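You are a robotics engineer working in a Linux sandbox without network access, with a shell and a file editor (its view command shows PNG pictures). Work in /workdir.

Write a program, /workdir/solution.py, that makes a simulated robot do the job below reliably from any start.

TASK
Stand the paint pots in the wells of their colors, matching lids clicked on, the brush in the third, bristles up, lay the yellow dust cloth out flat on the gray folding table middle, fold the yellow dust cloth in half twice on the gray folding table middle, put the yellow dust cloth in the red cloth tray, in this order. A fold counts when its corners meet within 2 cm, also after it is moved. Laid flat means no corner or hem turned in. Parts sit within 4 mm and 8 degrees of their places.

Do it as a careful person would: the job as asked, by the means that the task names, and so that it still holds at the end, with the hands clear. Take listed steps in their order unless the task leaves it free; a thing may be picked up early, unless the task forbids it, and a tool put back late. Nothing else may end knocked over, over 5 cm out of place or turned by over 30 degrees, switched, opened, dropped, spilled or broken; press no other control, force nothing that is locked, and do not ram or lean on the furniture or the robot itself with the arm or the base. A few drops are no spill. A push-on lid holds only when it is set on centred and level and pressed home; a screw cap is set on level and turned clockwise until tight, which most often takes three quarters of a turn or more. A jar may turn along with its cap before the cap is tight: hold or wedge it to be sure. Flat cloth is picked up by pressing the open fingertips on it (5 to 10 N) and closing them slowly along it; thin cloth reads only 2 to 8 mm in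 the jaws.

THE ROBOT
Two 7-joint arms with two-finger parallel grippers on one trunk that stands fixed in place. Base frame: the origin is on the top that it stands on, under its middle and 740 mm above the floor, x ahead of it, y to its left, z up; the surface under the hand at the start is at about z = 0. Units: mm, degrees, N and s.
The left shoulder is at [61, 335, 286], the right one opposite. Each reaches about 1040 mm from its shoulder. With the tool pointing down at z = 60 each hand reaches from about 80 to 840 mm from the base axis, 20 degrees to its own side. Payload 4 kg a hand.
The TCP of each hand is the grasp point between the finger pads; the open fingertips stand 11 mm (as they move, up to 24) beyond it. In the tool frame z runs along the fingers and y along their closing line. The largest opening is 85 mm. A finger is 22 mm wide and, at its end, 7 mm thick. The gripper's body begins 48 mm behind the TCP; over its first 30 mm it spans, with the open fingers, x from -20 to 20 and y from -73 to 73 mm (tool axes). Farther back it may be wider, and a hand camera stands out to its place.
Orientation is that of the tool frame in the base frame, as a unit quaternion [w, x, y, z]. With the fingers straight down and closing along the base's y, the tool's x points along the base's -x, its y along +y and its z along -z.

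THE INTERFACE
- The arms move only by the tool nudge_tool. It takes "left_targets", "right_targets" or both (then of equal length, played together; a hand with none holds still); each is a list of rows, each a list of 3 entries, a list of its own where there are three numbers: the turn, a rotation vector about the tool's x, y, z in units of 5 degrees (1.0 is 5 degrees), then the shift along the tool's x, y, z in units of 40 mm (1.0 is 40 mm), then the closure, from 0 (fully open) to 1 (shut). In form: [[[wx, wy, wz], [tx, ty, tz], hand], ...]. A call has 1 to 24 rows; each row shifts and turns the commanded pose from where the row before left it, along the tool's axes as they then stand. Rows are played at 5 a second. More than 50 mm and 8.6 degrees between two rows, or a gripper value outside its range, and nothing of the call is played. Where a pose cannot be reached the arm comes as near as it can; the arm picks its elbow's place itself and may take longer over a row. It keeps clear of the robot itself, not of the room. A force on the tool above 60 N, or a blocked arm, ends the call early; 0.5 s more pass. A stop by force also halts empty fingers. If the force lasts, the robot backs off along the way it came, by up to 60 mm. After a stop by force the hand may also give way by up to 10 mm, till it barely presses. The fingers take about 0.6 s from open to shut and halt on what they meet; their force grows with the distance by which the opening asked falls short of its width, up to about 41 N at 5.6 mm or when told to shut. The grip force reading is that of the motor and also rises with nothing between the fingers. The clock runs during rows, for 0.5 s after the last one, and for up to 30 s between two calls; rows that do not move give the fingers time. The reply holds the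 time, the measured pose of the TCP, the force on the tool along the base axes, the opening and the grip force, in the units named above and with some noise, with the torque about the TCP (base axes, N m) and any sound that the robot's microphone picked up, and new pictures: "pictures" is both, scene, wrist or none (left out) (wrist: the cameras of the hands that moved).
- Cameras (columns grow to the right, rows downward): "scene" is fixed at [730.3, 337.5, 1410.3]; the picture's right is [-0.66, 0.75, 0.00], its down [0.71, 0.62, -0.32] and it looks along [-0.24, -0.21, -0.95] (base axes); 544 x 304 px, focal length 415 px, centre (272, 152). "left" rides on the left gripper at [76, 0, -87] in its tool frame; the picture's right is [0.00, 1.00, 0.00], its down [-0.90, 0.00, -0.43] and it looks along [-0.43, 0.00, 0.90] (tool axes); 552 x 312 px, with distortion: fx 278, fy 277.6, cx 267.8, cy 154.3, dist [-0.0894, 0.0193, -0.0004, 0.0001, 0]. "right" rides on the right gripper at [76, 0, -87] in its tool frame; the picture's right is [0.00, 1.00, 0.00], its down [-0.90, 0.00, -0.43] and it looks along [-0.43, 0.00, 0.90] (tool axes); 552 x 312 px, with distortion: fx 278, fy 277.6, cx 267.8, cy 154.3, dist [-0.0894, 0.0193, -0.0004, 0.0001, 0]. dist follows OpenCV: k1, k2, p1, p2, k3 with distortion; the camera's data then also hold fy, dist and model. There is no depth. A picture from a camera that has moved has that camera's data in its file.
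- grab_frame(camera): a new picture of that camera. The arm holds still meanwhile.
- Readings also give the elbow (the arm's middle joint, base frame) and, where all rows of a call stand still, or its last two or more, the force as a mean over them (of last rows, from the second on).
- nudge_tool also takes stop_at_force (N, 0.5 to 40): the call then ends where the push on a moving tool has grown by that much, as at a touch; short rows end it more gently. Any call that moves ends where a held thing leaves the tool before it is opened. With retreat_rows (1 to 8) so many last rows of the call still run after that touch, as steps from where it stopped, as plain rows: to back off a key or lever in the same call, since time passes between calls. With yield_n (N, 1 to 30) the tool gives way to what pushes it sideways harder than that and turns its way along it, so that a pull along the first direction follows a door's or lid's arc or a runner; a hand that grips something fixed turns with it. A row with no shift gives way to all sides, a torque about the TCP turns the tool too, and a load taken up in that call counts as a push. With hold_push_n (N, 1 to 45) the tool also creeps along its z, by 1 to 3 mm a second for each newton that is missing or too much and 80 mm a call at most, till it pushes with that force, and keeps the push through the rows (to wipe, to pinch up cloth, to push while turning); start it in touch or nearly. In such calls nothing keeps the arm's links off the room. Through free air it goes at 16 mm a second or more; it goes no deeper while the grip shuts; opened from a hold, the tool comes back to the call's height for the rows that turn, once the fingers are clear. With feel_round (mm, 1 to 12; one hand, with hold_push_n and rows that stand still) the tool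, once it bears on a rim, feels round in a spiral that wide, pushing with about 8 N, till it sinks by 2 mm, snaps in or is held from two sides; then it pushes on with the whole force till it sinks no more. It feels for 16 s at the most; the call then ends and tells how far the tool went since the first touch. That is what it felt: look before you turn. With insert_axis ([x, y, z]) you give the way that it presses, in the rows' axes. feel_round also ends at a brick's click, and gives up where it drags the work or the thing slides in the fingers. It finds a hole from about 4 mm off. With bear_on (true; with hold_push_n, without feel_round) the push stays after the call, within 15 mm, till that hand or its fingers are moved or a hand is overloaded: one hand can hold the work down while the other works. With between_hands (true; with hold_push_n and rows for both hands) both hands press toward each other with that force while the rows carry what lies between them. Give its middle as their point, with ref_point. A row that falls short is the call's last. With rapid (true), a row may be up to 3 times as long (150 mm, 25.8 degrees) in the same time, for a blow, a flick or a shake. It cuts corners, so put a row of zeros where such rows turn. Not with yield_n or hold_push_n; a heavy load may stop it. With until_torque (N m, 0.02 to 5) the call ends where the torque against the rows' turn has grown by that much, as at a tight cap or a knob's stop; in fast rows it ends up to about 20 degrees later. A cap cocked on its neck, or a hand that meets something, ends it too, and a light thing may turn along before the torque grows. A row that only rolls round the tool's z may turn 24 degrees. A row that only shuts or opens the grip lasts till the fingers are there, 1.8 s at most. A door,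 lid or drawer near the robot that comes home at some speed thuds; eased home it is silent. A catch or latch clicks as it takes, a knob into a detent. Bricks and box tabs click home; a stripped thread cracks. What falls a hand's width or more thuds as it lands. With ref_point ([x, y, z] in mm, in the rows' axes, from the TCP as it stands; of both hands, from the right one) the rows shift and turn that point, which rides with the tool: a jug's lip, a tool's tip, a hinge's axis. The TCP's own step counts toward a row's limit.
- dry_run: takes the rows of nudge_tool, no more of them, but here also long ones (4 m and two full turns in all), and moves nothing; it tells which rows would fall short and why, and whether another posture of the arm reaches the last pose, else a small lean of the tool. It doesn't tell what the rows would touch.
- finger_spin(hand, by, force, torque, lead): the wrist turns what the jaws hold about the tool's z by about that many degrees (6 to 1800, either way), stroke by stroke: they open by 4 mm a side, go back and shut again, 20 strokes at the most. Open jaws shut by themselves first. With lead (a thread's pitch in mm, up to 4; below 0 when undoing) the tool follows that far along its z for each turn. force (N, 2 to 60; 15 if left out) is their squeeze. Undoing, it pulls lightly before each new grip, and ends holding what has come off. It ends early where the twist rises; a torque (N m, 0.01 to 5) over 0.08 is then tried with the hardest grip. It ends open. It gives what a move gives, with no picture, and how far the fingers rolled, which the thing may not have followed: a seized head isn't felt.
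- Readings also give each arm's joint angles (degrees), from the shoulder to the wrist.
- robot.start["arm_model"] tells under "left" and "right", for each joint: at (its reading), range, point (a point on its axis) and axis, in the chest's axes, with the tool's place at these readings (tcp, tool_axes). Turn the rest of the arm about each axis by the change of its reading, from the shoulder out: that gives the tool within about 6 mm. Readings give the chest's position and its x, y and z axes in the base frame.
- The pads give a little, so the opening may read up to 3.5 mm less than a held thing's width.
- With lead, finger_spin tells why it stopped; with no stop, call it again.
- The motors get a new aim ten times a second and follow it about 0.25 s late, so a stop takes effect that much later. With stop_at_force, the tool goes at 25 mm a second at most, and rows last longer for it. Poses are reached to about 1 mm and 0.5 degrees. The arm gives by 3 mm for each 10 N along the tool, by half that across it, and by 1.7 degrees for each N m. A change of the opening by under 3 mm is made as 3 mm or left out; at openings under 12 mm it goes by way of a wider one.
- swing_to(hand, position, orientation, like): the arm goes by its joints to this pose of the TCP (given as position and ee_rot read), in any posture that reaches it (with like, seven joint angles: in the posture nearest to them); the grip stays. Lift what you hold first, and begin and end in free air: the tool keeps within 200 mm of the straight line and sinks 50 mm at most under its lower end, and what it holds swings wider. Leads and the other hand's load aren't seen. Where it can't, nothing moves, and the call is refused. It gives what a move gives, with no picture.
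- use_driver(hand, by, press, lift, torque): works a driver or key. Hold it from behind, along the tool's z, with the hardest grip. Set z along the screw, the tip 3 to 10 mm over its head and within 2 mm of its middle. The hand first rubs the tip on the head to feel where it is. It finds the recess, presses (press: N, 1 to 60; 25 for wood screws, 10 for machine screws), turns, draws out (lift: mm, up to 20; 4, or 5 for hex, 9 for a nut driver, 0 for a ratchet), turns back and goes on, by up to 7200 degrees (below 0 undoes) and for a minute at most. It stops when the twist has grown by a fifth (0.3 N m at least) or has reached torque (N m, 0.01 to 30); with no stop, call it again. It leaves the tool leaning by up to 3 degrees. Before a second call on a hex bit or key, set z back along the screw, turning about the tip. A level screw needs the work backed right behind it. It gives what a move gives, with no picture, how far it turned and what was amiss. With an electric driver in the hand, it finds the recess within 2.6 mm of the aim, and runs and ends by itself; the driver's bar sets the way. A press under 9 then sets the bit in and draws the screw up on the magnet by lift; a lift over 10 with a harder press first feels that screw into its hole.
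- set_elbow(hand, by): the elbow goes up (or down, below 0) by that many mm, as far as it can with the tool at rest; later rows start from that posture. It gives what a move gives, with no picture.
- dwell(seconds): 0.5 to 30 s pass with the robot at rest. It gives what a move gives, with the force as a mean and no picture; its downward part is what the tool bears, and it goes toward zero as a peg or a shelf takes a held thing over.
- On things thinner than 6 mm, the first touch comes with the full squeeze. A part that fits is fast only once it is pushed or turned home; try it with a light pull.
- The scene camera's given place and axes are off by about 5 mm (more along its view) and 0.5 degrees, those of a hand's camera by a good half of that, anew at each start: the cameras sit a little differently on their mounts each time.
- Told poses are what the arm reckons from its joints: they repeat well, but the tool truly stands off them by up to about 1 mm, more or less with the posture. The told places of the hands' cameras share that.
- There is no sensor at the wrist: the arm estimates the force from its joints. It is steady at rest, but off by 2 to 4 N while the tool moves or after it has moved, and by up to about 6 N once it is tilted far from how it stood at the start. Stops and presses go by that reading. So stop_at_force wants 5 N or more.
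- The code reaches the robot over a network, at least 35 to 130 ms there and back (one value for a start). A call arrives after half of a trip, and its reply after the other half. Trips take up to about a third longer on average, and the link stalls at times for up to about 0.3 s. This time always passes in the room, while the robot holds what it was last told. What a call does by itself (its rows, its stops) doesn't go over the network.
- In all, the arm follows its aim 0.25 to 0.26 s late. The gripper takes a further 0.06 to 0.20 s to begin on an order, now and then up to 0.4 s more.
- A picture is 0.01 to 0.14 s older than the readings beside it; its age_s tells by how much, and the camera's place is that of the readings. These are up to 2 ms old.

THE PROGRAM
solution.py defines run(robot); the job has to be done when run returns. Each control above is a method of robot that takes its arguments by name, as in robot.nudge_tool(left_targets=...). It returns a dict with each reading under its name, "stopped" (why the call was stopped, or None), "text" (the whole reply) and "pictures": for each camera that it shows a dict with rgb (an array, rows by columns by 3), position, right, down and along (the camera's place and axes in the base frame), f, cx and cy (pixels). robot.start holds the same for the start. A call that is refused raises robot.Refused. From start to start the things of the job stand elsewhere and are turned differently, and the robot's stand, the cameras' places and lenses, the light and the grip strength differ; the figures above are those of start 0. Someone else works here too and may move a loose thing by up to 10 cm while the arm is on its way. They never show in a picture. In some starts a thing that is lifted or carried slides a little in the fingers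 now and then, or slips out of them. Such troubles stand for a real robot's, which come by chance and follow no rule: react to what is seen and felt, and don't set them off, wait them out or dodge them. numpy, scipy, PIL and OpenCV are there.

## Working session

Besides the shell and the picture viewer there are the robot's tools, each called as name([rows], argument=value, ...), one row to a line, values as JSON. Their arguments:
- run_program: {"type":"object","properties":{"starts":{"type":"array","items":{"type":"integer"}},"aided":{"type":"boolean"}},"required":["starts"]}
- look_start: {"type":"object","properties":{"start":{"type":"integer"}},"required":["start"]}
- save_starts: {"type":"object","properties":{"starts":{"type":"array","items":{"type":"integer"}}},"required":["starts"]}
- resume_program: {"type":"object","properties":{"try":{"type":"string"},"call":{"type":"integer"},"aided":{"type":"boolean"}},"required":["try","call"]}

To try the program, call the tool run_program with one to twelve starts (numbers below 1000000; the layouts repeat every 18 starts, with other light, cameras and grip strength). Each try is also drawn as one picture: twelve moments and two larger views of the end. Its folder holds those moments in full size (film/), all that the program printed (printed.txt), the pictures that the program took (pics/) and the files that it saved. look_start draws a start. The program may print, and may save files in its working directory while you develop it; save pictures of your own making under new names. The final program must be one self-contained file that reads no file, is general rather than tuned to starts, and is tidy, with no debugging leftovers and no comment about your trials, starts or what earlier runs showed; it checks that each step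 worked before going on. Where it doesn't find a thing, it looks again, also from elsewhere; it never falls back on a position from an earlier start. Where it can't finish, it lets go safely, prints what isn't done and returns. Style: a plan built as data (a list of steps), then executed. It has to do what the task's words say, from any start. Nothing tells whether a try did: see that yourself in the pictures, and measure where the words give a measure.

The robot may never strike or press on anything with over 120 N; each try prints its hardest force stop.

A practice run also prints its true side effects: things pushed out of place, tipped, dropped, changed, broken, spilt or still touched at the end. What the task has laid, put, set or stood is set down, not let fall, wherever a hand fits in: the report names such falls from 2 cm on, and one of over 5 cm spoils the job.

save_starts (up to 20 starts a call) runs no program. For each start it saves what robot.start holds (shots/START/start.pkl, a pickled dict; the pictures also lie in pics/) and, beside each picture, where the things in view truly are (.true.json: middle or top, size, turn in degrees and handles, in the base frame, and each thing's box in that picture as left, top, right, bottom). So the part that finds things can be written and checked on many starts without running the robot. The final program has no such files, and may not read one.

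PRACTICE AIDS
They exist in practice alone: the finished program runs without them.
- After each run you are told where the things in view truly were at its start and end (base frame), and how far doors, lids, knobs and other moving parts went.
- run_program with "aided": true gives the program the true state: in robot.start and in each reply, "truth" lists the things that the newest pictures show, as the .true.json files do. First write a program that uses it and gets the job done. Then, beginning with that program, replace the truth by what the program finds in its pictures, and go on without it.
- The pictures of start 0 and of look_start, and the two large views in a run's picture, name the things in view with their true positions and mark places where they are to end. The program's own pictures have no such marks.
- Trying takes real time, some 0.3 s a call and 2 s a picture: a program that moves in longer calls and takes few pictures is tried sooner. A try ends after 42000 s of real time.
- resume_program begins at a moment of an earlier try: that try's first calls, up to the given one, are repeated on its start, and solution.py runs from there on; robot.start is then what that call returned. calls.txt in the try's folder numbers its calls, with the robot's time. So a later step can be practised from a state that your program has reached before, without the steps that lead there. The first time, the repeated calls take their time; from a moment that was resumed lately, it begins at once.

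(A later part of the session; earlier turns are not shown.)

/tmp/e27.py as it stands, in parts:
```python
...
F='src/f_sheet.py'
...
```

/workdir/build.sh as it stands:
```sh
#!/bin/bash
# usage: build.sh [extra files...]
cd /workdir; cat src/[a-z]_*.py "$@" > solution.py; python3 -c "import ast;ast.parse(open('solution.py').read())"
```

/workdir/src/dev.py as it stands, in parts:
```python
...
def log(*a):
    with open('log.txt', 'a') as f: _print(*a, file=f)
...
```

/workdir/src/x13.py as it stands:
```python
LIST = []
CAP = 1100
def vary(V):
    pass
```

```bash
cd /workdir && cat > ev4.sh <<'E'
#!/bin/bash
# condensed lay sequences: ev4.sh RUN [starts]
run=$1; shift; S="$@"; [ -z "$S" ] && S=$(ls -d runs/${run}_start* | sed 's/.*start//')
for s in $S; do echo "== $s L$((s%18)): $(grep -E "^(EV|PRINT|CRASH)" runs/${run}_start$s/log.txt | sed -E 's/^EV //' | awk '
/ see /{o=""; for(i=1;i<=NF;i++){if($i=="open")o=$(i+1); if($i=="SPREAD")o="SP"$(i+1)} if($3 ~ /^\[3|^\[2[6789]/ && o !~ /SP/){printf "%s%s%s ", $3,$4,$5} else printf "(%s) ",o; next}
/ stretch True/{printf "S "; next}
/ stroke /{printf "K "; next}
/turn_over begins/{printf "TURN "; next}
/ pinch F[12]/{printf "%s@%s%s,%s ", $3,$1,$4,($5 ~ /]/ ? $5 : ""); next}
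/ pinch /{a=""; for(i=1;i<=NF;i++){if($i ~ /^[0-3]@/)a=a" "$i; if($i=="span")a=a" s"$(i+1)} printf "\n  L@%s%s ", $1,a; next}
/put_back/{printf "miss "; next}
/take_edge/{printf "edge%s ", $4; next}
/^PRINT/{printf "!%s! ", $(NF-3) $(NF-2) $(NF-1) $NF; next}
/CRASH/{printf "CRASH "; next}
/ALL DONE/{printf "DONE "; next}')"; done
E
chmod +x ev4.sh; for r in 028 030 031; do ./ev4.sh $r | awk '/^==/{h=$1" "$2" "$3; on=0} {if(on)print; if($0 ~ /SP[0-9]+\) (!|DONE)[^F]*$/){print h, substr($0,length($0)-60); on=1} else if($0 ~ /F1@/) on=0}' | cut -c1-100; done
```

```text
== 100 L10: 9] miss (0.47) F2@630[4.4,3.9] (SP24) !foldisnottrue! (SP24) 
  L@678 3@83 s0 (0.42) 
  L@725 1@45 2@74 s304 (0.42) 
  L@784 3@35 2@96 s191 [265,218,268,207]w55.3c42.0 
  L@846 2@35 3@32 s243 [336,254,324,274]w2.1c4.2 
  L@900 0@36 1@36 s243 [334,269,329,276]w2.8c5.2 F1@955[2.9,2.9] [277,169,278,168]w0.9c4.1 [278,170,
== 101 L11: c5.6 F2@327[4.8,3.7] (SP13) (SP14) (SP16) (SP15) DONE (SP15) 
  L@452 3@84 s0 (SP19) 
  L@507 3@132 1@75 s243 miss (SP31) 
  L@563 0@109 1@107 s225 (0.35) 
  L@638 2@101 3@35 s191 (0.33) 
  L@726 3@103 0@70 s191 miss (0.34) 
  L@769 0@109 3@46 s191 (0.35) 
  L@848 2@104 0@16 s243 (0.47) 
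  L@908 2@32 1@119 s243 [263,190,256,208]w11.0c15.2 
  L@962 3@58 2@32 s191 [329,253,329,275]w5.7c8.0 
  L@1022 2@35 1@32 s304 [337,266,331,272]w2.6c7.6 F1@1084[2.8,2.3] [277,173,271,166]w3.9c7.3 [276,17
== 103 L13: 4] miss (0.48) F2@854[8.1,3.2] (SP22) !foldisnottrue! (SP22) 
  L@904 1@86 s0 [304,83,244,143]w18.2c24.5 
  L@948 3@29 1@79 s191 (0.63) 
  L@1000 2@33 3@34 s243 [334,276,334,271]w2.4c2.5 F1@1060[2.8,2.3] [278,170,276,170]w1.5c4.0 [278,16
== 104 L14: 8] miss (0.48) F2@500[4.4,3.6] (SP42) !foldisnottrue! (SP42) 
  L@552 2@120 3@52 s191 [299,282,293,166]w9.5c14.1 
  L@617 0@75 1@31 s191 [333,276,332,267]w8.3c2.8 
  L@674 0@33 1@33 s243 [330,275,333,270]w2.9c3.3 F1@738[2.8,2.8] [276,168,277,171]w2.5c3.5 [275,168,
== 104 L14: 8,166]w1.8c3.1 F2@822[4.8,3.6] (SP35) !foldisnottrue! (SP35) 
  L@870 3@89 s0 [354,113,291,198]w53.7c75.0 
  L@920 0@32 0@104 s191 [281,252,124,202]w13.7c23.8 
  L@990 0@36 1@45 s243 (0.56) 
  L@1050 1@31 0@38 s236 [314,272,326,273]w6.7c7.6 [312,273,327,273]w5.9c7.0 
  L@1120 1@25 0@33 s243 [314,274,327,272]w6.2c7.0 [313,273,328,272]w5.2c5.8 
  L@1192 1@23 0@33 s243 
== 107 L17: 1) (SP11) (SP15) (SP16) (SP16) (SP9) !foldedinthetray! (SP9) 
  L@502 1@82 s0 [288,192,264,167]w35.5c42.0 
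  L@548 3@34 0@56 s191 (0.51) 
  L@607 1@56 2@33 s243 [309,255,246,243]w36.2c40.7 
  L@655 2@36 3@35 s243 [332,263,328,274]w3.7c4.1 F1@733[2.7,2.7] [282,167,272,171]w1.8c4.7 [282,164,
== 109 L1: c4.3 F2@572[4.5,3.5] (SP17) (SP15) (SP19) (SP10) DONE (SP10) 
  L@691 2@82 s0 [276,265,220,229]w40.5c51.7 
  L@737 1@34 2@48 s191 [261,224,206,238]w15.9c14.3 
  L@807 0@34 1@35 s225 [331,274,325,270]w4.9c5.4 F1@865[2.9,2.4] [276,166,276,168]w1.7c2.6 [276,167,
== 109 L1: 2@949[4.8,3.5] (SP20) (SP19) (SP20) !notinthefingers! (SP36) 
  L@1108 0@7 3@58 s173 !nowthemeasuredone! (0.16) 
  L@1182 0@38 3@59 s191 
== 97 L7: 8c1.8 F2@541[4.7,5.3] (SP10) (SP9) (SP12) (SP10) DONE (SP10) 
  L@673 1@84 s0 (0.42) 
  L@729 3@33 0@49 s191 [276,272,336,46]w52.6c26.8 
  L@792 2@33 3@34 s243 [334,273,319,270]w5.4c9.1 [333,273,322,270]w3.4c6.7 
  L@873 2@33 3@34 s243 [335,278,332,268]w2.4c2.9 F1@939[2.8,2.8] [277,171,276,167]w1.7c3.7 [277,169,
== 97 L7: SP18) (SP17) (SP18) (SP12) DONE !PRINT all donePRINTalldone! 
== 98 L8: c2.4 F2@458[4.3,3.7] (SP16) (SP16) (SP17) (SP11) DONE (SP11) 
  L@585 0@84 s0 [299,196,302,217]w56.6c66.1 
  L@624 1@35 2@37 s228 [304,266,269,256]w21.3c21.2 
  L@697 1@38 2@66 s191 [313,265,282,269]w11.9c13.3 
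  L@760 3@34 0@35 s286 [298,276,316,253]w3.2c13.0 
  L@812 2@33 3@36 s225 [324,271,330,272]w5.9c5.8 F1@870[3.1,2.8] [273,170,277,169]w1.5c2.4 [273,168,
== 98 L8: SP13) (SP13) (SP16) (SP14) DONE !PRINT all donePRINTalldone! 
== 99 L9: c4.9 F2@454[4.9,3.4] (SP11) (SP11) (SP12) (SP10) DONE (SP10) 
  L@578 1@80 s0 [281,166,305,95]w17.3c22.3 
  L@624 3@33 0@66 s304 miss [273,169,322,94]w14.9c24.0 
  L@659 1@33 2@64 s191 [269,150,291,192]w24.7c24.0 
  L@717 0@33 1@41 s191 (0.58) 
  L@778 3@32 0@35 s304 [322,271,336,269]w4.9c5.2 F1@850[2.7,2.7] [277,168,275,167]w2.1c3.9 [277,165,
== 99 L9:  F2@938[5.7,3.4] (SP24) (SP20) !missedthefoldedcloth! (SP19) 
  L@1033 1@85 s0 [341,174,254,173]w59.3c54.8 
  L@1077 0@35 1@35 s243 [261,273,279,264]w11.4c14.3 
  L@1135 3@34 0@38 s243 [309,275,311,233]w26.3c25.7 
  L@1194 3@32 0@120 s191 
== 124 L16: c4.2 F2@706[4.1,3.5] (SP15) (SP13) (SP14) (SP11) DONE (SP11) 
  L@838 2@81 s0 miss (SP12) 
  L@866 2@92 s0 (0.28) 
  L@926 3@34 2@78 s191 (0.29) 
  L@998 2@85 0@36 s191 (0.43) 
  L@1067 1@80 0@26 s191 [265,173,282,167]w28.7c33.1 
  L@1143 1@84 0@23 s191 (0.44) 
== 131 L5: 6,170]w1.3c5.8 F2@558[6.7,3.8] (SP33) !foldisnottrue! (SP33) 
  L@608 2@87 s0 [297,191,320,92]w17.1c20.0 
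  L@648 0@78 1@34 s243 !tobelaidout! (0.22) 
  L@717 3@19 2@13 s210 (0.42) 
  L@783 0@28 3@20 s243 miss (0.43) 
  L@818 1@38 2@34 s191 [305,221,269,277]w26.8c35.9 
  L@881 2@32 3@43 s191 [266,272,269,261]w7.6c11.5 
  L@933 1@33 2@33 s243 [318,279,302,215]w13.9c14.2 
  L@992 2@34 3@22 s243 [288,242,336,245]w23.3c23.1 
  L@1053 1@34 2@35 s304 [323,275,340,271]w8.2c22.2 [331,272,338,273]w9.7c23.1 
  L@1132 2@32 3@22 s243 [331,274,309,268]w17.6c26.1 
  L@1195 0@33 1@34 s243 
== 136 L10: 6,276,165]w1.8c1.9 F2@338[4.4, (SP31) !foldisnottrue! (SP31) 
  L@390 0@90 s0 miss (SP31) 
  L@422 0@96 s0 miss (SP31) 
  L@453 0@93 s0 (0.27) 
  L@505 0@61 1@35 s191 [292,266,301,213]w22.5c28.5 
  L@563 2@33 3@31 s243 [332,275,302,268]w4.5c4.2 
  L@634 0@36 1@35 s243 [327,271,326,274]w1.7c6.1 F1@694[2.4,2.4] [275,166,277,163]w1.3c2.1 [275,166,
== 137 L11: 5,165]w2.0c2.5 F2@396[4.7,3.6] (SP24) !foldisnottrue! (SP24) 
  L@442 0@89 s0 [339,204,233,153]w66.2c80.6 
  L@496 0@8 1@69 s191 miss [350,188,223,175]w61.6c75.2 
  L@541 1@35 s0 (0.47) 
  L@611 3@33 0@16 s243 [302,198,248,225]w26.3c20.7 
  L@672 1@35 2@33 s304 [336,270,325,271]w3.5c7.6 [335,271,328,270]w2.7c3.0 F1@794[2.9,2.9] [275,166,
== 139 L13: 76,164]w2.0c3.2 F2@381[4.,3.2] (SP35) !foldisnottrue! (SP35) 
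  L@429 0@88 s0 miss (SP36) 
  L@461 0@94 s0 miss (SP36) 
  L@491 1@83 s0 (0.3) 
  L@549 2@4 3@40 s243 (0.33) 
  L@624 2@57 3@21 s191 (0.39) 
  L@698 3@11 0@34 s243 [317,239,338,259]w23.7c22.0 
  L@766 1@8 2@28 s304 [331,234,335,257]w14.2c20.9 
  L@818 0@32 1@28 s243 [333,271,314,271]w31.6c40.7 
  L@875 2@33 3@45 s191 [329,265,328,278]w21.3c24.2 
  L@935 2@32 3@29 s243 [322,273,327,274]w8.0c19.4 [325,275,329,272]w8.0c19.7 
  L@1024 0@35 1@15 s243 [274,263,276,268]w3.0c15.5 
  L@1098 1@29 2@34 s243 [339,261,297,254]w23.9c21.1 
  L@1157 0@71 1@33 s191 [332,277,334,271]w1.9c16.7 
== 140 L14: 75,164]w1.7c3.4 F2@389[4.,3.5] (SP19) !foldisnottrue! (SP19) 
  L@438 1@87 s0 [330,131,293,150]w26.2c48.1 
  L@485 3@32 0@73 s183 [289,273,281,231]w21.8c44.3 
  L@551 2@32 3@26 s243 [331,272,324,269]w2.4c5.0 F1@612[2.5,2.5] [276,170,276,168]w1.5c4.3 [276,170,
== 142 L16: @526[4.4,5.2] (SP14) (SP14) (SP17) (SP17) (SP13) DONE (SP13) 
  L@680 1@83 s0 [335,137,264,218]w44.9c55.6 
  L@747 2@44 3@32 s225 [366,145,267,141]w20.3c21.2 
  L@822 1@34 2@63 s191 [316,284,293,169]w14.4c39.2 
  L@898 3@33 0@32 s304 [337,272,327,268]w3.3c13.9 
  L@983 0@35 1@14 s225 [335,274,291,274]w6.5c6.3 
  L@1039 0@34 1@15 s243 [317,264,307,274]w15.4c26.0 
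  L@1111 2@32 3@34 s225 [324,269,311,272]w11.0c16.4 
  L@1173 1@8 2@21 s304 miss [319,272,319,265]w8.3c11.9 
== 143 L17: 5,167]w3.0c3.9 F2@748[5.1,3.6] (SP69) !foldisnottrue! (SP69) 
  L@814 2@57 s0 [310,171,334,131]w13.9c17.8 
  L@857 1@34 2@47 s304 [334,280,376,97]w68.2c25.8 
  L@913 0@34 1@33 s243 [334,274,329,273]w2.2c5.3 F1@997[2.9,2.9] [278,168,274,168]w2.0c3.5 [278,166,
== 144 L0: 75,167]w2.3c3.3 F2@702[4.,4.3] (SP23) !foldisnottrue! (SP23) 
  L@752 1@88 s0 [321,125,334,148]w36.8c50.4 
  L@800 3@35 0@43 s243 [339,276,304,252]w15.5c26.3 
  L@884 2@32 3@34 s225 [321,265,335,277]w4.5c5.5 F1@954[2.6,2.6] [279,166,274,167]w3.2c3.8 [278,165,
== 144 L0: ,167]w2.5c3.3 F2@1046[4.3,3.3] (SP23) !foldisnottrue! (SP23) 
  L@1097 0@86 s0 [265,196,324,129]w39.2c56.4 
  L@1158 0@30 2@34 s191 (0.7) 
== 147 L3: c2.7 F2@671[4.5,3.2] (SP15) (SP16) (SP17) (SP33) DONE (SP33) 
  L@796 1@61 s0 (SP63) 
  L@848 1@120 0@28 s243 (0.33) 
  L@906 3@34 1@62 s243 [304,181,155,187]w29.3c30.8 
  L@971 2@36 3@33 s243 [320,266,322,226]w20.2c18.4 
  L@1038 2@39 3@34 s243 [312,279,307,211]w16.3c17.0 
  L@1092 2@35 3@47 s191 [322,265,315,260]w21.3c21.5 
  L@1165 2@35 3@26 s243 
```

```bash
cd /workdir && cp -r src old/src_033
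./build.sh src/dev.py src/x13.py src/dev2.py && tail -3 src/x13.py
```

```text
CAP = 1100
def vary(V):
    pass
```

run_program(starts=[180,183,184,185,204,187,188,189,191,193,196,182], aided=true)

```text
start 180: the program ran to its end; ended at 1106 s after 572 calls; force stops 0; side effects: none; picture: runs/033_start180/film.png
truly, at the start (base frame, mm): cream paint pot middle [584.0, 293.0, 25.0], turned 178.0 degrees; green paint pot middle [469.0, 229.0, 25.0], turned 10.0 degrees; stubby touch-up brush middle [456.0, 111.0, 46.0], turned -176.0 degrees; cream pot lid middle [551.0, 454.0, 7.0], turned -146.0 degrees; green pot lid middle [432.0, 329.0, 7.0], turned -97.0 degrees; yellow dust cloth middle [228.0, 26.0, 18.0], its own corners [[260.0, 78.0, 1.0], [122.0, 89.0, 7.0], [182.0, -81.0, 1.0], [369.0, -51.0, 1.0]], 33% lying open; gray folding table middle top [200.0, 100.0, 0.0], turned 180.0 degrees; red cloth tray inside top [512.0, -107.0, 4.0], turned -164.0 degrees; red cloth tray middle [512.0, -107.0, 15.0], turned -164.0 degrees; pot holder middle [600.0, 134.0, 11.0], turned 180.0 degrees
truly, at the end (base frame, mm): cream paint pot middle [662.0, 124.0, 30.0], turned 167.0 degrees; green paint pot middle [597.0, 125.0, 30.0], turned 10.0 degrees; stubby touch-up brush middle [535.0, 125.0, 51.0], turned -177.0 degrees; cream pot lid middle [662.0, 124.0, 54.0], turned -144.0 degrees; green pot lid middle [597.0, 125.0, 54.0], turned -96.0 degrees; yellow dust cloth middle [261.0, 106.0, 3.0], its own corners [[54.0, 129.0, 1.0], [196.0, -54.0, 11.0], [413.0, 156.0, 1.0], [340.0, 303.0, 1.0]], 84% lying open; gray folding table middle top [200.0, 100.0, 0.0], turned 180.0 degrees; red cloth tray inside top [512.0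, -107.0, 4.0], turned -164.0 degrees; shop rag middle [473.0, -552.0, 143.0], its own corners [[370.0, -485.0, 143.0], [376.0, -623.0, 143.0], [573.0, -615.0, 143.0], [567.0, -478.0, 145.0]], 100% lying open; glue gun trigger middle [267.0, -644.0, 162.0], slid to -0.0 (shut 0.0, open 12.0); red cloth tray middle [512.0, -107.0, 15.0], turned -164.0 degrees; hot glue gun middle [284.0, -674.0, 162.0], turned 90.0 degrees; pot holder middle [600.0, 134.0, 11.0], turned 180.0 degrees
truly, parts that move: glue gun trigger slides from 0 (shut) to 12 (open) mm: -0 at the start, -0 to -0 on the way, -0 at the end
CAP

start 183: the program ran to its end; ended at 1100 s after 592 calls; force stops 0; side effects: touch cloth is still touched; picture: runs/033_start183/film.png
truly, at the start (base frame, mm): cream paint pot middle [507.0, 161.0, 25.0], turned -177.0 degrees; green paint pot middle [485.0, 370.0, 25.0], turned 168.0 degrees; stubby touch-up brush middle [471.0, 43.0, 46.0], turned 165.0 degrees; cream pot lid middle [535.0, 293.0, 7.0], turned 157.0 degrees; green pot lid middle [651.0, 368.0, 7.0], turned 125.0 degrees; yellow dust cloth middle [299.0, -15.0, 22.0], its own corners [[340.0, 36.0, 1.0], [207.0, 53.0, 1.0], [223.0, -98.0, 2.0], [419.0, -72.0, 36.0]], 32% lying open; gray folding table middle top [250.0, 50.0, 0.0], turned -180.0 degrees; red cloth tray inside top [528.0, -96.0, 4.0], turned 177.0 degrees; red cloth tray middle [528.0, -96.0, 15.0], turned 177.0 degrees; pot holder middle [650.0, 84.0, 11.0], turned -180.0 degrees
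truly, at the end (base frame, mm): stubby touch-up brush middle [587.0, 75.0, 51.0], turned 170.0 degrees; cream pot lid middle [713.0, 75.0, 54.0], turned 154.0 degrees; green pot lid middle [647.0, 74.0, 54.0], turned 121.0 degrees; yellow dust cloth middle [262.0, 50.0, 2.0], its own corners [[182.0, -86.0, 3.0], [183.0, 185.0, 7.0], [185.0, 191.0, 1.0], [183.0, -88.0, 1.0]], 53% lying open; gray folding table middle top [250.0, 50.0, 0.0], turned -180.0 degrees; red cloth tray inside top [529.0, -96.0, 4.0], turned 177.0 degrees; red cloth tray middle [529.0, -96.0, 15.0], turned 177.0 degrees; shop rag middle [524.0, -602.0, 143.0], its own corners [[421.0, -535.0, 143.0], [427.0, -673.0, 143.0], [623.0, -665.0, 143.0], [617.0, -528.0, 145.0]], 100% lying open; pot holder middle [652.0, 83.0, 11.0], turned -180.0 degrees; hot glue gun middle [334.0, -724.0, 162.0], turned 90.0 degrees
cream lid: the cream lid is not where it was
CAP

start 184: the program ran to its end; ended at 1059 s after 572 calls; force stops 0; side effects: none; picture: runs/033_start184/film.png
truly, at the start (base frame, mm): cream paint pot middle [623.0, 383.0, 25.0], turned 22.0 degrees; green paint pot middle [291.0, 362.0, 25.0], turned -105.0 degrees; stubby touch-up brush middle [427.0, 136.0, 46.0], turned 159.0 degrees; cream pot lid middle [462.0, 297.0, 7.0], turned -90.0 degrees; green pot lid middle [458.0, 447.0, 7.0], turned 153.0 degrees; yellow dust cloth middle [247.0, 175.0, 22.0], its own corners [[306.0, 220.0, 1.0], [190.0, 243.0, 1.0], [138.0, 98.0, 2.0], [353.0, 108.0, 1.0]], 31% lying open; gray folding table middle top [200.0, 150.0, 0.0], turned 180.0 degrees; red cloth tray inside top [605.0, 20.0, 4.0], turned 180.0 degrees; red cloth tray middle [605.0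, 20.0, 15.0], turned 180.0 degrees; pot holder middle [600.0, 184.0, 11.0], turned 180.0 degrees
truly, at the end (base frame, mm): cream paint pot middle [662.0, 176.0, 30.0], turned 17.0 degrees; green paint pot middle [597.0, 175.0, 30.0], turned -113.0 degrees; stubby touch-up brush middle [536.0, 176.0, 51.0], turned 157.0 degrees; cream pot lid middle [662.0, 176.0, 54.0], turned -84.0 degrees; green pot lid middle [597.0, 175.0, 54.0], turned 152.0 degrees; yellow dust cloth middle [623.0, 27.0, 9.0], its own corners [[568.0, 107.0, 8.0], [558.0, 97.0, 10.0], [557.0, 95.0, 8.0], [558.0, 102.0, 8.0]], 26% lying open; gray folding table middle top [200.0, 150.0, 0.0], turned 180.0 degrees; red cloth tray inside top [605.0, 20.0, 4.0], turned 180.0 degrees; red cloth tray middle [605.0, 20.0, 15.0], turned 180.0 degrees; shop rag middle [473.0, -502.0, 143.0], its own corners [[370.0, -435.0, 143.0], [376.0, -573.0, 143.0], [573.0, -565.0, 143.0], [567.0, -428.0, 145.0]], 100% lying open; pot holder middle [601.0, 184.0, 11.0], turned 180.0 degrees; glue gun trigger middle [267.0, -594.0, 162.0], slid to -0.0 (shut 0.0, open 12.0); hot glue gun middle [284.0, -624.0, 162.0], turned 90.0 degrees; glue gun cord middle [414.0, -704.0, 161.0]
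truly, parts that move: glue gun trigger slides from 0 (shut) to 12 (open) mm: -0 at the start, -0 to -0 on the way, -0 at the end
fold the cloth in half again: the second fold is not true
ALL DONE at 1057.7
all done

start 185: the program ran to its end; ended at 1102 s after 597 calls; force stops 0; side effects: touch cloth is still touched; picture: runs/033_start185/film.png
truly, at the start (base frame, mm): cream paint pot middle [645.0, 364.0, 25.0], turned 3.0 degrees; green paint pot middle [636.0, 174.0, 25.0], turned -71.0 degrees; stubby touch-up brush middle [504.0, 130.0, 46.0], turned -176.0 degrees; cream pot lid middle [628.0, 258.0, 7.0], turned -178.0 degrees; green pot lid middle [415.0, 322.0, 7.0], turned 129.0 degrees; yellow dust cloth middle [239.0, -48.0, 25.0], its own corners [[271.0, 24.0, 1.0], [135.0, -8.0, 1.0], [191.0, -119.0, 2.0], [361.0, -88.0, 1.0]], 26% lying open; gray folding table middle top [250.0, 50.0, 0.0], turned 180.0 degrees; red cloth tray inside top [621.0, -118.0, 4.0], turned -156.0 degrees; red cloth tray middle [621.0, -118.0, 15.0], turned -156.0 degrees; pot holder middle [650.0, 84.0, 11.0], turned 180.0 degrees
truly, at the end (base frame, mm): stubby touch-up brush middle [586.0, 75.0, 51.0], turned 179.0 degrees; cream pot lid middle [712.0, 75.0, 54.0], turned -171.0 degrees; green pot lid middle [647.0, 77.0, 54.0], turned 131.0 degrees; yellow dust cloth middle [231.0, 202.0, 145.0], its own corners [[364.0, 247.0, 4.0], [120.0, 160.0, 15.0], [95.0, 172.0, 171.0], [355.0, 257.0, 177.0]], 9% lying open; gray folding table middle top [250.0, 50.0, 0.0], turned 180.0 degrees; red cloth tray inside top [621.0, -118.0, 4.0], turned -156.0 degrees; pot holder middle [651.0, 84.0, 11.0], turned 180.0 degrees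; folded orange t-shirt middle [-236.0, 38.0, 29.0], turned -179.0 degrees
truly, parts that move: glue gun trigger slides from 0 (shut) to 12 (open) mm: -0 at the start, -0 to -0 on the way, -0 at the end; glue gun switch turns from -25 (shut) to 25 (open) degrees: -25 at the start, -25 to -25 on the way, -25 at the end
fold the cloth in half again: the second fold is not true
CAP

start 204: the program ran to its end; ended at 1104 s after 600 calls; force stops 0; side effects: touch cloth is still touched; picture: runs/033_start204/film.png
truly, at the start (base frame, mm): cream paint pot middle [600.0, 293.0, 25.0], turned -132.0 degrees; green paint pot middle [470.0, 296.0, 25.0], turned -156.0 degrees; stubby touch-up brush middle [472.0, 199.0, 46.0], turned 178.0 degrees; cream pot lid middle [378.0, 454.0, 7.0], turned -75.0 degrees; green pot lid middle [579.0, 429.0, 7.0], turned 68.0 degrees; yellow dust cloth middle [236.0, 91.0, 21.0], its own corners [[252.0, 144.0, 1.0], [121.0, 141.0, 23.0], [195.0, -2.0, 9.0], [375.0, 55.0, 3.0]], 28% lying open; red cloth tray inside top [567.0, -36.0, 4.0], turned 168.0 degrees; red cloth tray middle [567.0, -36.0, 15.0], turned 168.0 degrees; pot holder middle [600.0, 184.0, 11.0], turned 180.0 degrees
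truly, at the end (base frame, mm): cream paint pot middle [662.0, 177.0, 30.0], turned -143.0 degrees; green paint pot middle [596.0, 175.0, 30.0], turned -150.0 degrees; stubby touch-up brush middle [535.0, 177.0, 51.0], turned -179.0 degrees; cream pot lid middle [662.0, 177.0, 54.0], turned -80.0 degrees; green pot lid middle [596.0, 175.0, 54.0], turned 73.0 degrees; yellow dust cloth middle [261.0, 411.0, 215.0], its own corners [[260.0, 399.0, 85.0], [264.0, 464.0, 40.0], [240.0, 398.0, 183.0], [291.0, 369.0, 282.0]], 16% lying open; gray folding table middle top [200.0, 150.0, 0.0], turned 180.0 degrees; red cloth tray inside top [567.0, -36.0, 4.0], turned 168.0 degrees; pot holder middle [600.0, 184.0, 11.0], turned 180.0 degrees
truly, parts that move: glue gun trigger slides from 0 (shut) to 12 (open) mm: -0 at the start, -0 to -0 on the way, -0 at the end
fold the cloth in half again: the second fold is not true
put the cloth in the tray: the cloth does not lie folded in the tray
CAP

start 187: the program ran to its end; ended at 1101 s after 614 calls; force stops 0; side effects: touch cloth is still touched; picture: runs/033_start187/film.png
truly, at the start (base frame, mm): cream paint pot middle [652.0, 415.0, 25.0], turned 2.0 degrees; green paint pot middle [452.0, 270.0, 25.0], turned -179.0 degrees; stubby touch-up brush middle [436.0, 136.0, 46.0], turned 163.0 degrees; cream pot lid middle [413.0, 355.0, 7.0], turned 25.0 degrees; green pot lid middle [469.0, 432.0, 7.0], turned -2.0 degrees; yellow dust cloth middle [262.0, 143.0, 20.0], its own corners [[302.0, 202.0, 1.0], [159.0, 209.0, 1.0], [229.0, 52.0, 12.0], [378.0, 88.0, 1.0]], 29% lying open; gray folding table middle top [200.0, 150.0, 0.0], turned 180.0 degrees; red cloth tray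 inside top [565.0, -28.0, 4.0], turned -157.0 degrees; red cloth tray middle [565.0, -28.0, 15.0], turned -157.0 degrees; pot holder middle [600.0, 184.0, 11.0], turned 180.0 degrees
truly, at the end (base frame, mm): stubby touch-up brush middle [536.0, 176.0, 51.0], turned 161.0 degrees; cream pot lid middle [662.0, 177.0, 54.0], turned 22.0 degrees; green pot lid middle [597.0, 175.0, 54.0], turned 0.0 degrees; yellow dust cloth middle [269.0, -78.0, 271.0], its own corners [[274.0, -76.0, 114.0], [191.0, -180.0, 177.0], [298.0, -96.0, 221.0], [392.0, 48.0, 322.0]], 18% lying open; gray folding table middle top [200.0, 150.0, 0.0], turned 180.0 degrees; red cloth tray inside top [565.0, -28.0, 4.0], turned -157.0 degrees; red cloth tray middle [565.0, -28.0, 15.0], turned -157.0 degrees; pot holder middle [601.0, 184.0, 11.0], turned 180.0 degrees
ALL DONE at 568.0
CAP

start 188: the program ran to its end; ended at 1102 s after 581 calls; force stops 0; side effects: touch cloth is still touched; picture: runs/033_start188/film.png
truly, at the start (base frame, mm): cream paint pot middle [602.0, 406.0, 25.0], turned 43.0 degrees; green paint pot middle [686.0, 264.0, 25.0], turned -42.0 degrees; stubby touch-up brush middle [436.0, 147.0, 46.0], turned -157.0 degrees; cream pot lid middle [448.0, 277.0, 7.0], turned 145.0 degrees; green pot lid middle [472.0, 361.0, 7.0], turned 161.0 degrees; yellow dust cloth middle [192.0, 86.0, 21.0], its own corners [[229.0, 115.0, 1.0], [79.0, 139.0, 3.0], [118.0, 7.0, 2.0], [324.0, 45.0, 1.0]], 28% lying open; red cloth tray inside top [541.0, -72.0, 4.0], turned -170.0 degrees; red cloth tray middle [541.0, -72.0, 15.0], turned -170.0 degrees; pot holder middle [600.0, 134.0, 11.0], turned 180.0 degrees
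truly, at the end (base frame, mm): green paint pot middle [596.0, 125.0, 30.0], turned -35.0 degrees; stubby touch-up brush middle [537.0, 125.0, 51.0], turned -161.0 degrees; cream pot lid middle [663.0, 127.0, 54.0], turned 139.0 degrees; green pot lid middle [596.0, 125.0, 54.0], turned 157.0 degrees; yellow dust cloth middle [260.0, -135.0, 163.0], its own corners [[102.0, -110.0, 248.0], [93.0, -137.0, 40.0], [408.0, -162.0, 35.0], [401.0, -112.0, 236.0]], 16% lying open; gray folding table middle top [200.0, 100.0, 0.0], turned 180.0 degrees; red cloth tray inside top [541.0, -72.0, 4.0], turned -170.0 degrees; red cloth tray middle [541.0, -72.0, 15.0], turned -170.0 degrees; pot holder middle [601.0, 134.0, 11.0], turned -180.0 degrees; orange t-shirt middle [-247.0, -262.0, 44.0], its own corners (two of the hem, then the upper outer ends) [[-255.0, -168.0, 3.0], [-229.0, -272.0, 2.0], [-376.0, -181.0, 12.0], [-188.0, -193.0, 1.0]], the middle of its top edge [-279.0, -372.0, 5.0], 12% lying open
fold the cloth in half again: the second fold is not true
fold the cloth in half again: the second fold is not true
CAP

start 189: the program ran to its end; ended at 1100 s after 590 calls; force stops 0; side effects: none; picture: runs/033_start189/film.png
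truly, at the start (base frame, mm): cream paint pot middle [346.0, 300.0, 25.0], turned 18.0 degrees; green paint pot middle [488.0, 218.0, 25.0], turned -117.0 degrees; stubby touch-up brush middle [405.0, 117.0, 46.0], turned -158.0 degrees; cream pot lid middle [540.0, 323.0, 7.0], turned -16.0 degrees; green pot lid middle [618.0, 198.0, 7.0], turned -72.0 degrees; yellow dust cloth middle [197.0, 23.0, 20.0], its own corners [[252.0, 67.0, 1.0], [127.0, 72.0, 1.0], [93.0, -15.0, 1.0], [295.0, -97.0, 1.0]], 32% lying open; gray folding table middle top [150.0, 50.0, 0.0], turned -180.0 degrees; red cloth tray inside top [550.0, -118.0, 4.0], turned 177.0 degrees; pot holder middle [550.0, 84.0, 11.0], turned -180.0 degrees; red cloth tray middle [550.0, -118.0, 15.0], turned 177.0 degrees
truly, at the end (base frame, mm): stubby touch-up brush middle [484.0, 76.0, 51.0], turned -157.0 degrees; cream pot lid middle [613.0, 75.0, 54.0], turned -14.0 degrees; green pot lid middle [546.0, 75.0, 54.0], turned -73.0 degrees; yellow dust cloth middle [243.0, 92.0, 2.0], its own corners [[457.0, 91.0, 1.0], [277.0, -74.0, 2.0], [28.0, 97.0, 1.0], [207.0, 304.0, 1.0]], 98% lying open; gray folding table middle top [150.0, 50.0, 0.0], turned -180.0 degrees; red cloth tray inside top [560.0, -119.0, 4.0], turned 175.0 degrees; shop rag middle [424.0, -602.0, 143.0], its own corners [[321.0, -535.0, 143.0], [327.0, -673.0, 143.0], [523.0, -665.0, 143.0], [517.0, -528.0, 145.0]], 100% lying open; red cloth tray middle [560.0, -119.0, 15.0], turned 175.0 degrees; glue gun trigger middle [217.0, -694.0, 162.0], slid to -0.0 (shut 0.0, open 12.0); hot glue gun middle [234.0, -724.0, 162.0], turned 90.0 degrees
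truly, parts that move: glue gun trigger slides from 0 (shut) to 12 (open) mm: -0 at the start, -0 to -0 on the way, -0 at the end
fold the cloth in half again: the second fold is not true
CAP

start 191: the program ran to its end; ended at 1102 s after 571 calls; force stops 0; side effects: none; picture: runs/033_start191/film.png
truly, at the start (base frame, mm): cream paint pot middle [648.0, 468.0, 25.0], turned 75.0 degrees; green paint pot middle [521.0, 474.0, 25.0], turned -144.0 degrees; stubby touch-up brush middle [526.0, 271.0, 46.0], turned -156.0 degrees; cream pot lid middle [650.0, 353.0, 7.0], turned -156.0 degrees; green pot lid middle [435.0, 459.0, 7.0], turned -165.0 degrees; yellow dust cloth middle [290.0, 200.0, 21.0], its own corners [[340.0, 246.0, 1.0], [241.0, 299.0, 1.0], [182.0, 134.0, 1.0], [395.0, 114.0, 1.0]], 33% lying open; gray folding table middle top [250.0, 150.0, 0.0], turned 180.0 degrees; red cloth tray inside top [530.0, -6.0, 4.0], turned 164.0 degrees; red cloth tray middle [530.0, -6.0, 15.0], turned 164.0 degrees; pot holder middle [650.0, 184.0, 11.0], turned 180.0 degrees
truly, at the end (base frame, mm): cream paint pot middle [711.0, 176.0, 30.0], turned 78.0 degrees; green paint pot middle [647.0, 176.0, 30.0], turned -146.0 degrees; stubby touch-up brush middle [585.0, 177.0, 51.0], turned -164.0 degrees; cream pot lid middle [711.0, 176.0, 54.0], turned -158.0 degrees; green pot lid middle [647.0, 176.0, 54.0], turned -169.0 degrees; yellow dust cloth middle [254.0, 127.0, 5.0], its own corners [[148.0, 136.0, 4.0], [168.0, 135.0, 1.0], [152.0, 127.0, 3.0], [150.0, 134.0, 3.0]], 27% lying open; gray folding table middle top [250.0, 150.0, 0.0], turned 180.0 degrees; red cloth tray inside top [530.0, -6.0, 4.0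], turned 164.0 degrees; shop rag middle [523.0, -502.0, 143.0], its own corners [[420.0, -435.0, 143.0], [426.0, -573.0, 143.0], [623.0, -565.0, 143.0], [617.0, -428.0, 145.0]], 100% lying open; glue gun trigger middle [317.0, -594.0, 162.0], slid to -0.0 (shut 0.0, open 12.0); hot glue gun middle [334.0, -624.0, 162.0], turned 90.0 degrees; glue gun switch middle [270.0, -624.0, 193.0], turned to -25.0 degrees (shut -25.0, open 25.0); red cloth tray middle [530.0, -6.0, 15.0], turned 164.0 degrees; pot holder middle [650.0, 184.0, 11.0], turned 180.0 degrees
truly, parts that move: glue gun trigger slides from 0 (shut) to 12 (open) mm: -0 at the start, -0 to -0 on the way, -0 at the end; glue gun switch turns from -25 (shut) to 25 (open) degrees: -25 at the start, -25 to -25 on the way, -25 at the end
fold the cloth in half again: the second fold is not true
CAP

start 193: the program ran to its end; ended at 1103 s after 584 calls; force stops 0; side effects: none; picture: runs/033_start193/film.png
truly, at the start (base frame, mm): cream paint pot middle [728.0, 247.0, 25.0], turned 1.0 degrees; green paint pot middle [496.0, 302.0, 25.0], turned 179.0 degrees; stubby touch-up brush middle [500.0, 67.0, 46.0], turned -161.0 degrees; cream pot lid middle [622.0, 193.0, 7.0], turned 5.0 degrees; green pot lid middle [481.0, 141.0, 7.0], turned 95.0 degrees; yellow dust cloth middle [178.0, 42.0, 18.0], its own corners [[233.0, 102.0, 1.0], [106.0, 147.0, 1.0], [87.0, -17.0, 2.0], [304.0, -47.0, 1.0]], 35% lying open; gray folding table middle top [250.0, 50.0, 0.0], turned 180.0 degrees; red cloth tray inside top [561.0, -166.0, 4.0], turned 172.0 degrees; red cloth tray middle [561.0, -166.0, 15.0], turned 172.0 degrees; pot holder middle [650.0, 84.0, 11.0], turned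 180.0 degrees
truly, at the end (base frame, mm): stubby touch-up brush middle [585.0, 76.0, 51.0], turned -160.0 degrees; cream pot lid middle [712.0, 75.0, 54.0], turned 4.0 degrees; green pot lid middle [647.0, 75.0, 54.0], turned 121.0 degrees; yellow dust cloth middle [267.0, 58.0, 3.0], its own corners [[228.0, -132.0, 4.0], [433.0, 18.0, 21.0], [367.0, 148.0, 7.0], [141.0, 11.0, 10.0]], 72% lying open; gray folding table middle top [250.0, 50.0, 0.0], turned 180.0 degrees; red cloth tray inside top [561.0, -166.0, 4.0], turned 172.0 degrees; folded orange t-shirt middle [-236.0, 38.0, 29.0], turned -179.0 degrees; folded orange t-shirt middle [-243.0, 20.0, 9.0], turned 179.0 degrees; pot holder middle [651.0, 84.0, 11.0], turned 180.0 degrees
truly, parts that move: glue gun trigger slides from 0 (shut) to 12 (open) mm: -0 at the start, -0 to -0 on the way, -0 at the end
fold the cloth in half again: the second fold is not true
CAP

start 196: the program ran to its end; ended at 1055 s after 573 calls; force stops 0; side effects: none; picture: runs/033_start196/film.png
truly, at the start (base frame, mm): cream paint pot middle [508.0, 444.0, 25.0], turned -137.0 degrees; green paint pot middle [653.0, 360.0, 25.0], turned -140.0 degrees; stubby touch-up brush middle [448.0, 133.0, 46.0], turned -179.0 degrees; cream pot lid middle [628.0, 248.0, 7.0], turned -55.0 degrees; green pot lid middle [432.0, 301.0, 7.0], turned -27.0 degrees; yellow dust cloth middle [199.0, 114.0, 21.0], its own corners [[241.0, 183.0, 1.0], [92.0, 144.0, 1.0], [144.0, 35.0, 2.0], [263.0, 131.0, 10.0]], 30% lying open; red cloth tray inside top [479.0, -101.0, 4.0], turned 164.0 degrees; red cloth tray middle [479.0, -101.0, 15.0], turned 164.0 degrees; pot holder middle [600.0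, 134.0, 11.0], turned 180.0 degrees
truly, at the end (base frame, mm): stubby touch-up brush middle [537.0, 126.0, 51.0], turned 179.0 degrees; cream pot lid middle [663.0, 125.0, 54.0], turned -61.0 degrees; green pot lid middle [598.0, 124.0, 54.0], turned -22.0 degrees; yellow dust cloth middle [484.0, -98.0, 10.0], its own corners [[577.0, -67.0, 5.0], [574.0, -64.0, 12.0], [578.0, -56.0, 9.0], [574.0, -61.0, 8.0]], 26% lying open; gray folding table middle top [200.0, 100.0, 0.0], turned 180.0 degrees; red cloth tray inside top [479.0, -101.0, 4.0], turned 164.0 degrees; red cloth tray middle [479.0, -101.0, 15.0], turned 164.0 degrees; shop rag middle [473.0, -552.0, 143.0], its own corners [[370.0, -485.0, 143.0], [376.0, -623.0, 143.0], [573.0, -615.0, 143.0], [567.0, -478.0, 145.0]], 100% lying open; glue gun trigger middle [267.0, -644.0, 162.0], slid to -0.0 (shut 0.0, open 12.0); hot glue gun middle [284.0, -674.0, 162.0], turned 90.0 degrees; pot holder middle [601.0, 133.0, 11.0], turned 180.0 degrees
truly, parts that move: glue gun trigger slides from 0 (shut) to 12 (open) mm: -0 at the start, -0 to -0 on the way, -0 at the end
fold the cloth in half again: the second fold is not true
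ALL DONE at 1053.9
all done

start 182: the program ran to its end; ended at 1101 s after 600 calls; force stops 0; side effects: none; picture: runs/033_start182/film.png
truly, at the start (base frame, mm): cream paint pot middle [397.0, 222.0, 25.0], turned -90.0 degrees; green paint pot middle [470.0, 255.0, 25.0], turned -31.0 degrees; stubby touch-up brush middle [395.0, 141.0, 46.0], turned -159.0 degrees; cream pot lid middle [440.0, 340.0, 7.0], turned 50.0 degrees; green pot lid middle [337.0, 314.0, 7.0], turned 76.0 degrees; yellow dust cloth middle [203.0, 98.0, 17.0], its own corners [[250.0, 155.0, 1.0], [116.0, 188.0, 1.0], [115.0, 32.0, 1.0], [340.0, 14.0, 15.0]], 36% lying open; gray folding table middle top [150.0, 100.0, 0.0], turned -180.0 degrees; red cloth tray inside top [497.0, -89.0, 4.0], turned -153.0 degrees; red cloth tray middle [497.0, -89.0, 15.0], turned -153.0 degrees; pot holder middle [550.0, 134.0, 11.0], turned -180.0 degrees
truly, at the end (base frame, mm): cream paint pot middle [612.0, 125.0, 30.0], turned -116.0 degrees; green paint pot middle [547.0, 125.0, 30.0], turned -34.0 degrees; stubby touch-up brush middle [486.0, 126.0, 51.0], turned -159.0 degrees; cream pot lid middle [612.0, 125.0, 54.0], turned 49.0 degrees; green pot lid middle [547.0, 125.0, 54.0], turned 79.0 degrees; yellow dust cloth middle [265.0, 89.0, 2.0], its own corners [[359.0, 284.0, 1.0], [476.0, 32.0, 1.0], [172.0, -102.0, 1.0], [69.0, 143.0, 22.0]], 100% lying open; gray folding table middle top [150.0, 100.0, 0.0], turned -180.0 degrees; red cloth tray inside top [497.0, -89.0, 4.0], turned -153.0 degrees; pot holder middle [551.0, 134.0, 11.0], turned 180.0 degrees; red cloth tray middle [497.0, -89.0, 15.0], turned -153.0 degrees
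fold the cloth in half again: the second fold is not true
fold the cloth in half: the middles of the cloth's sides could not be taken
CAP
```

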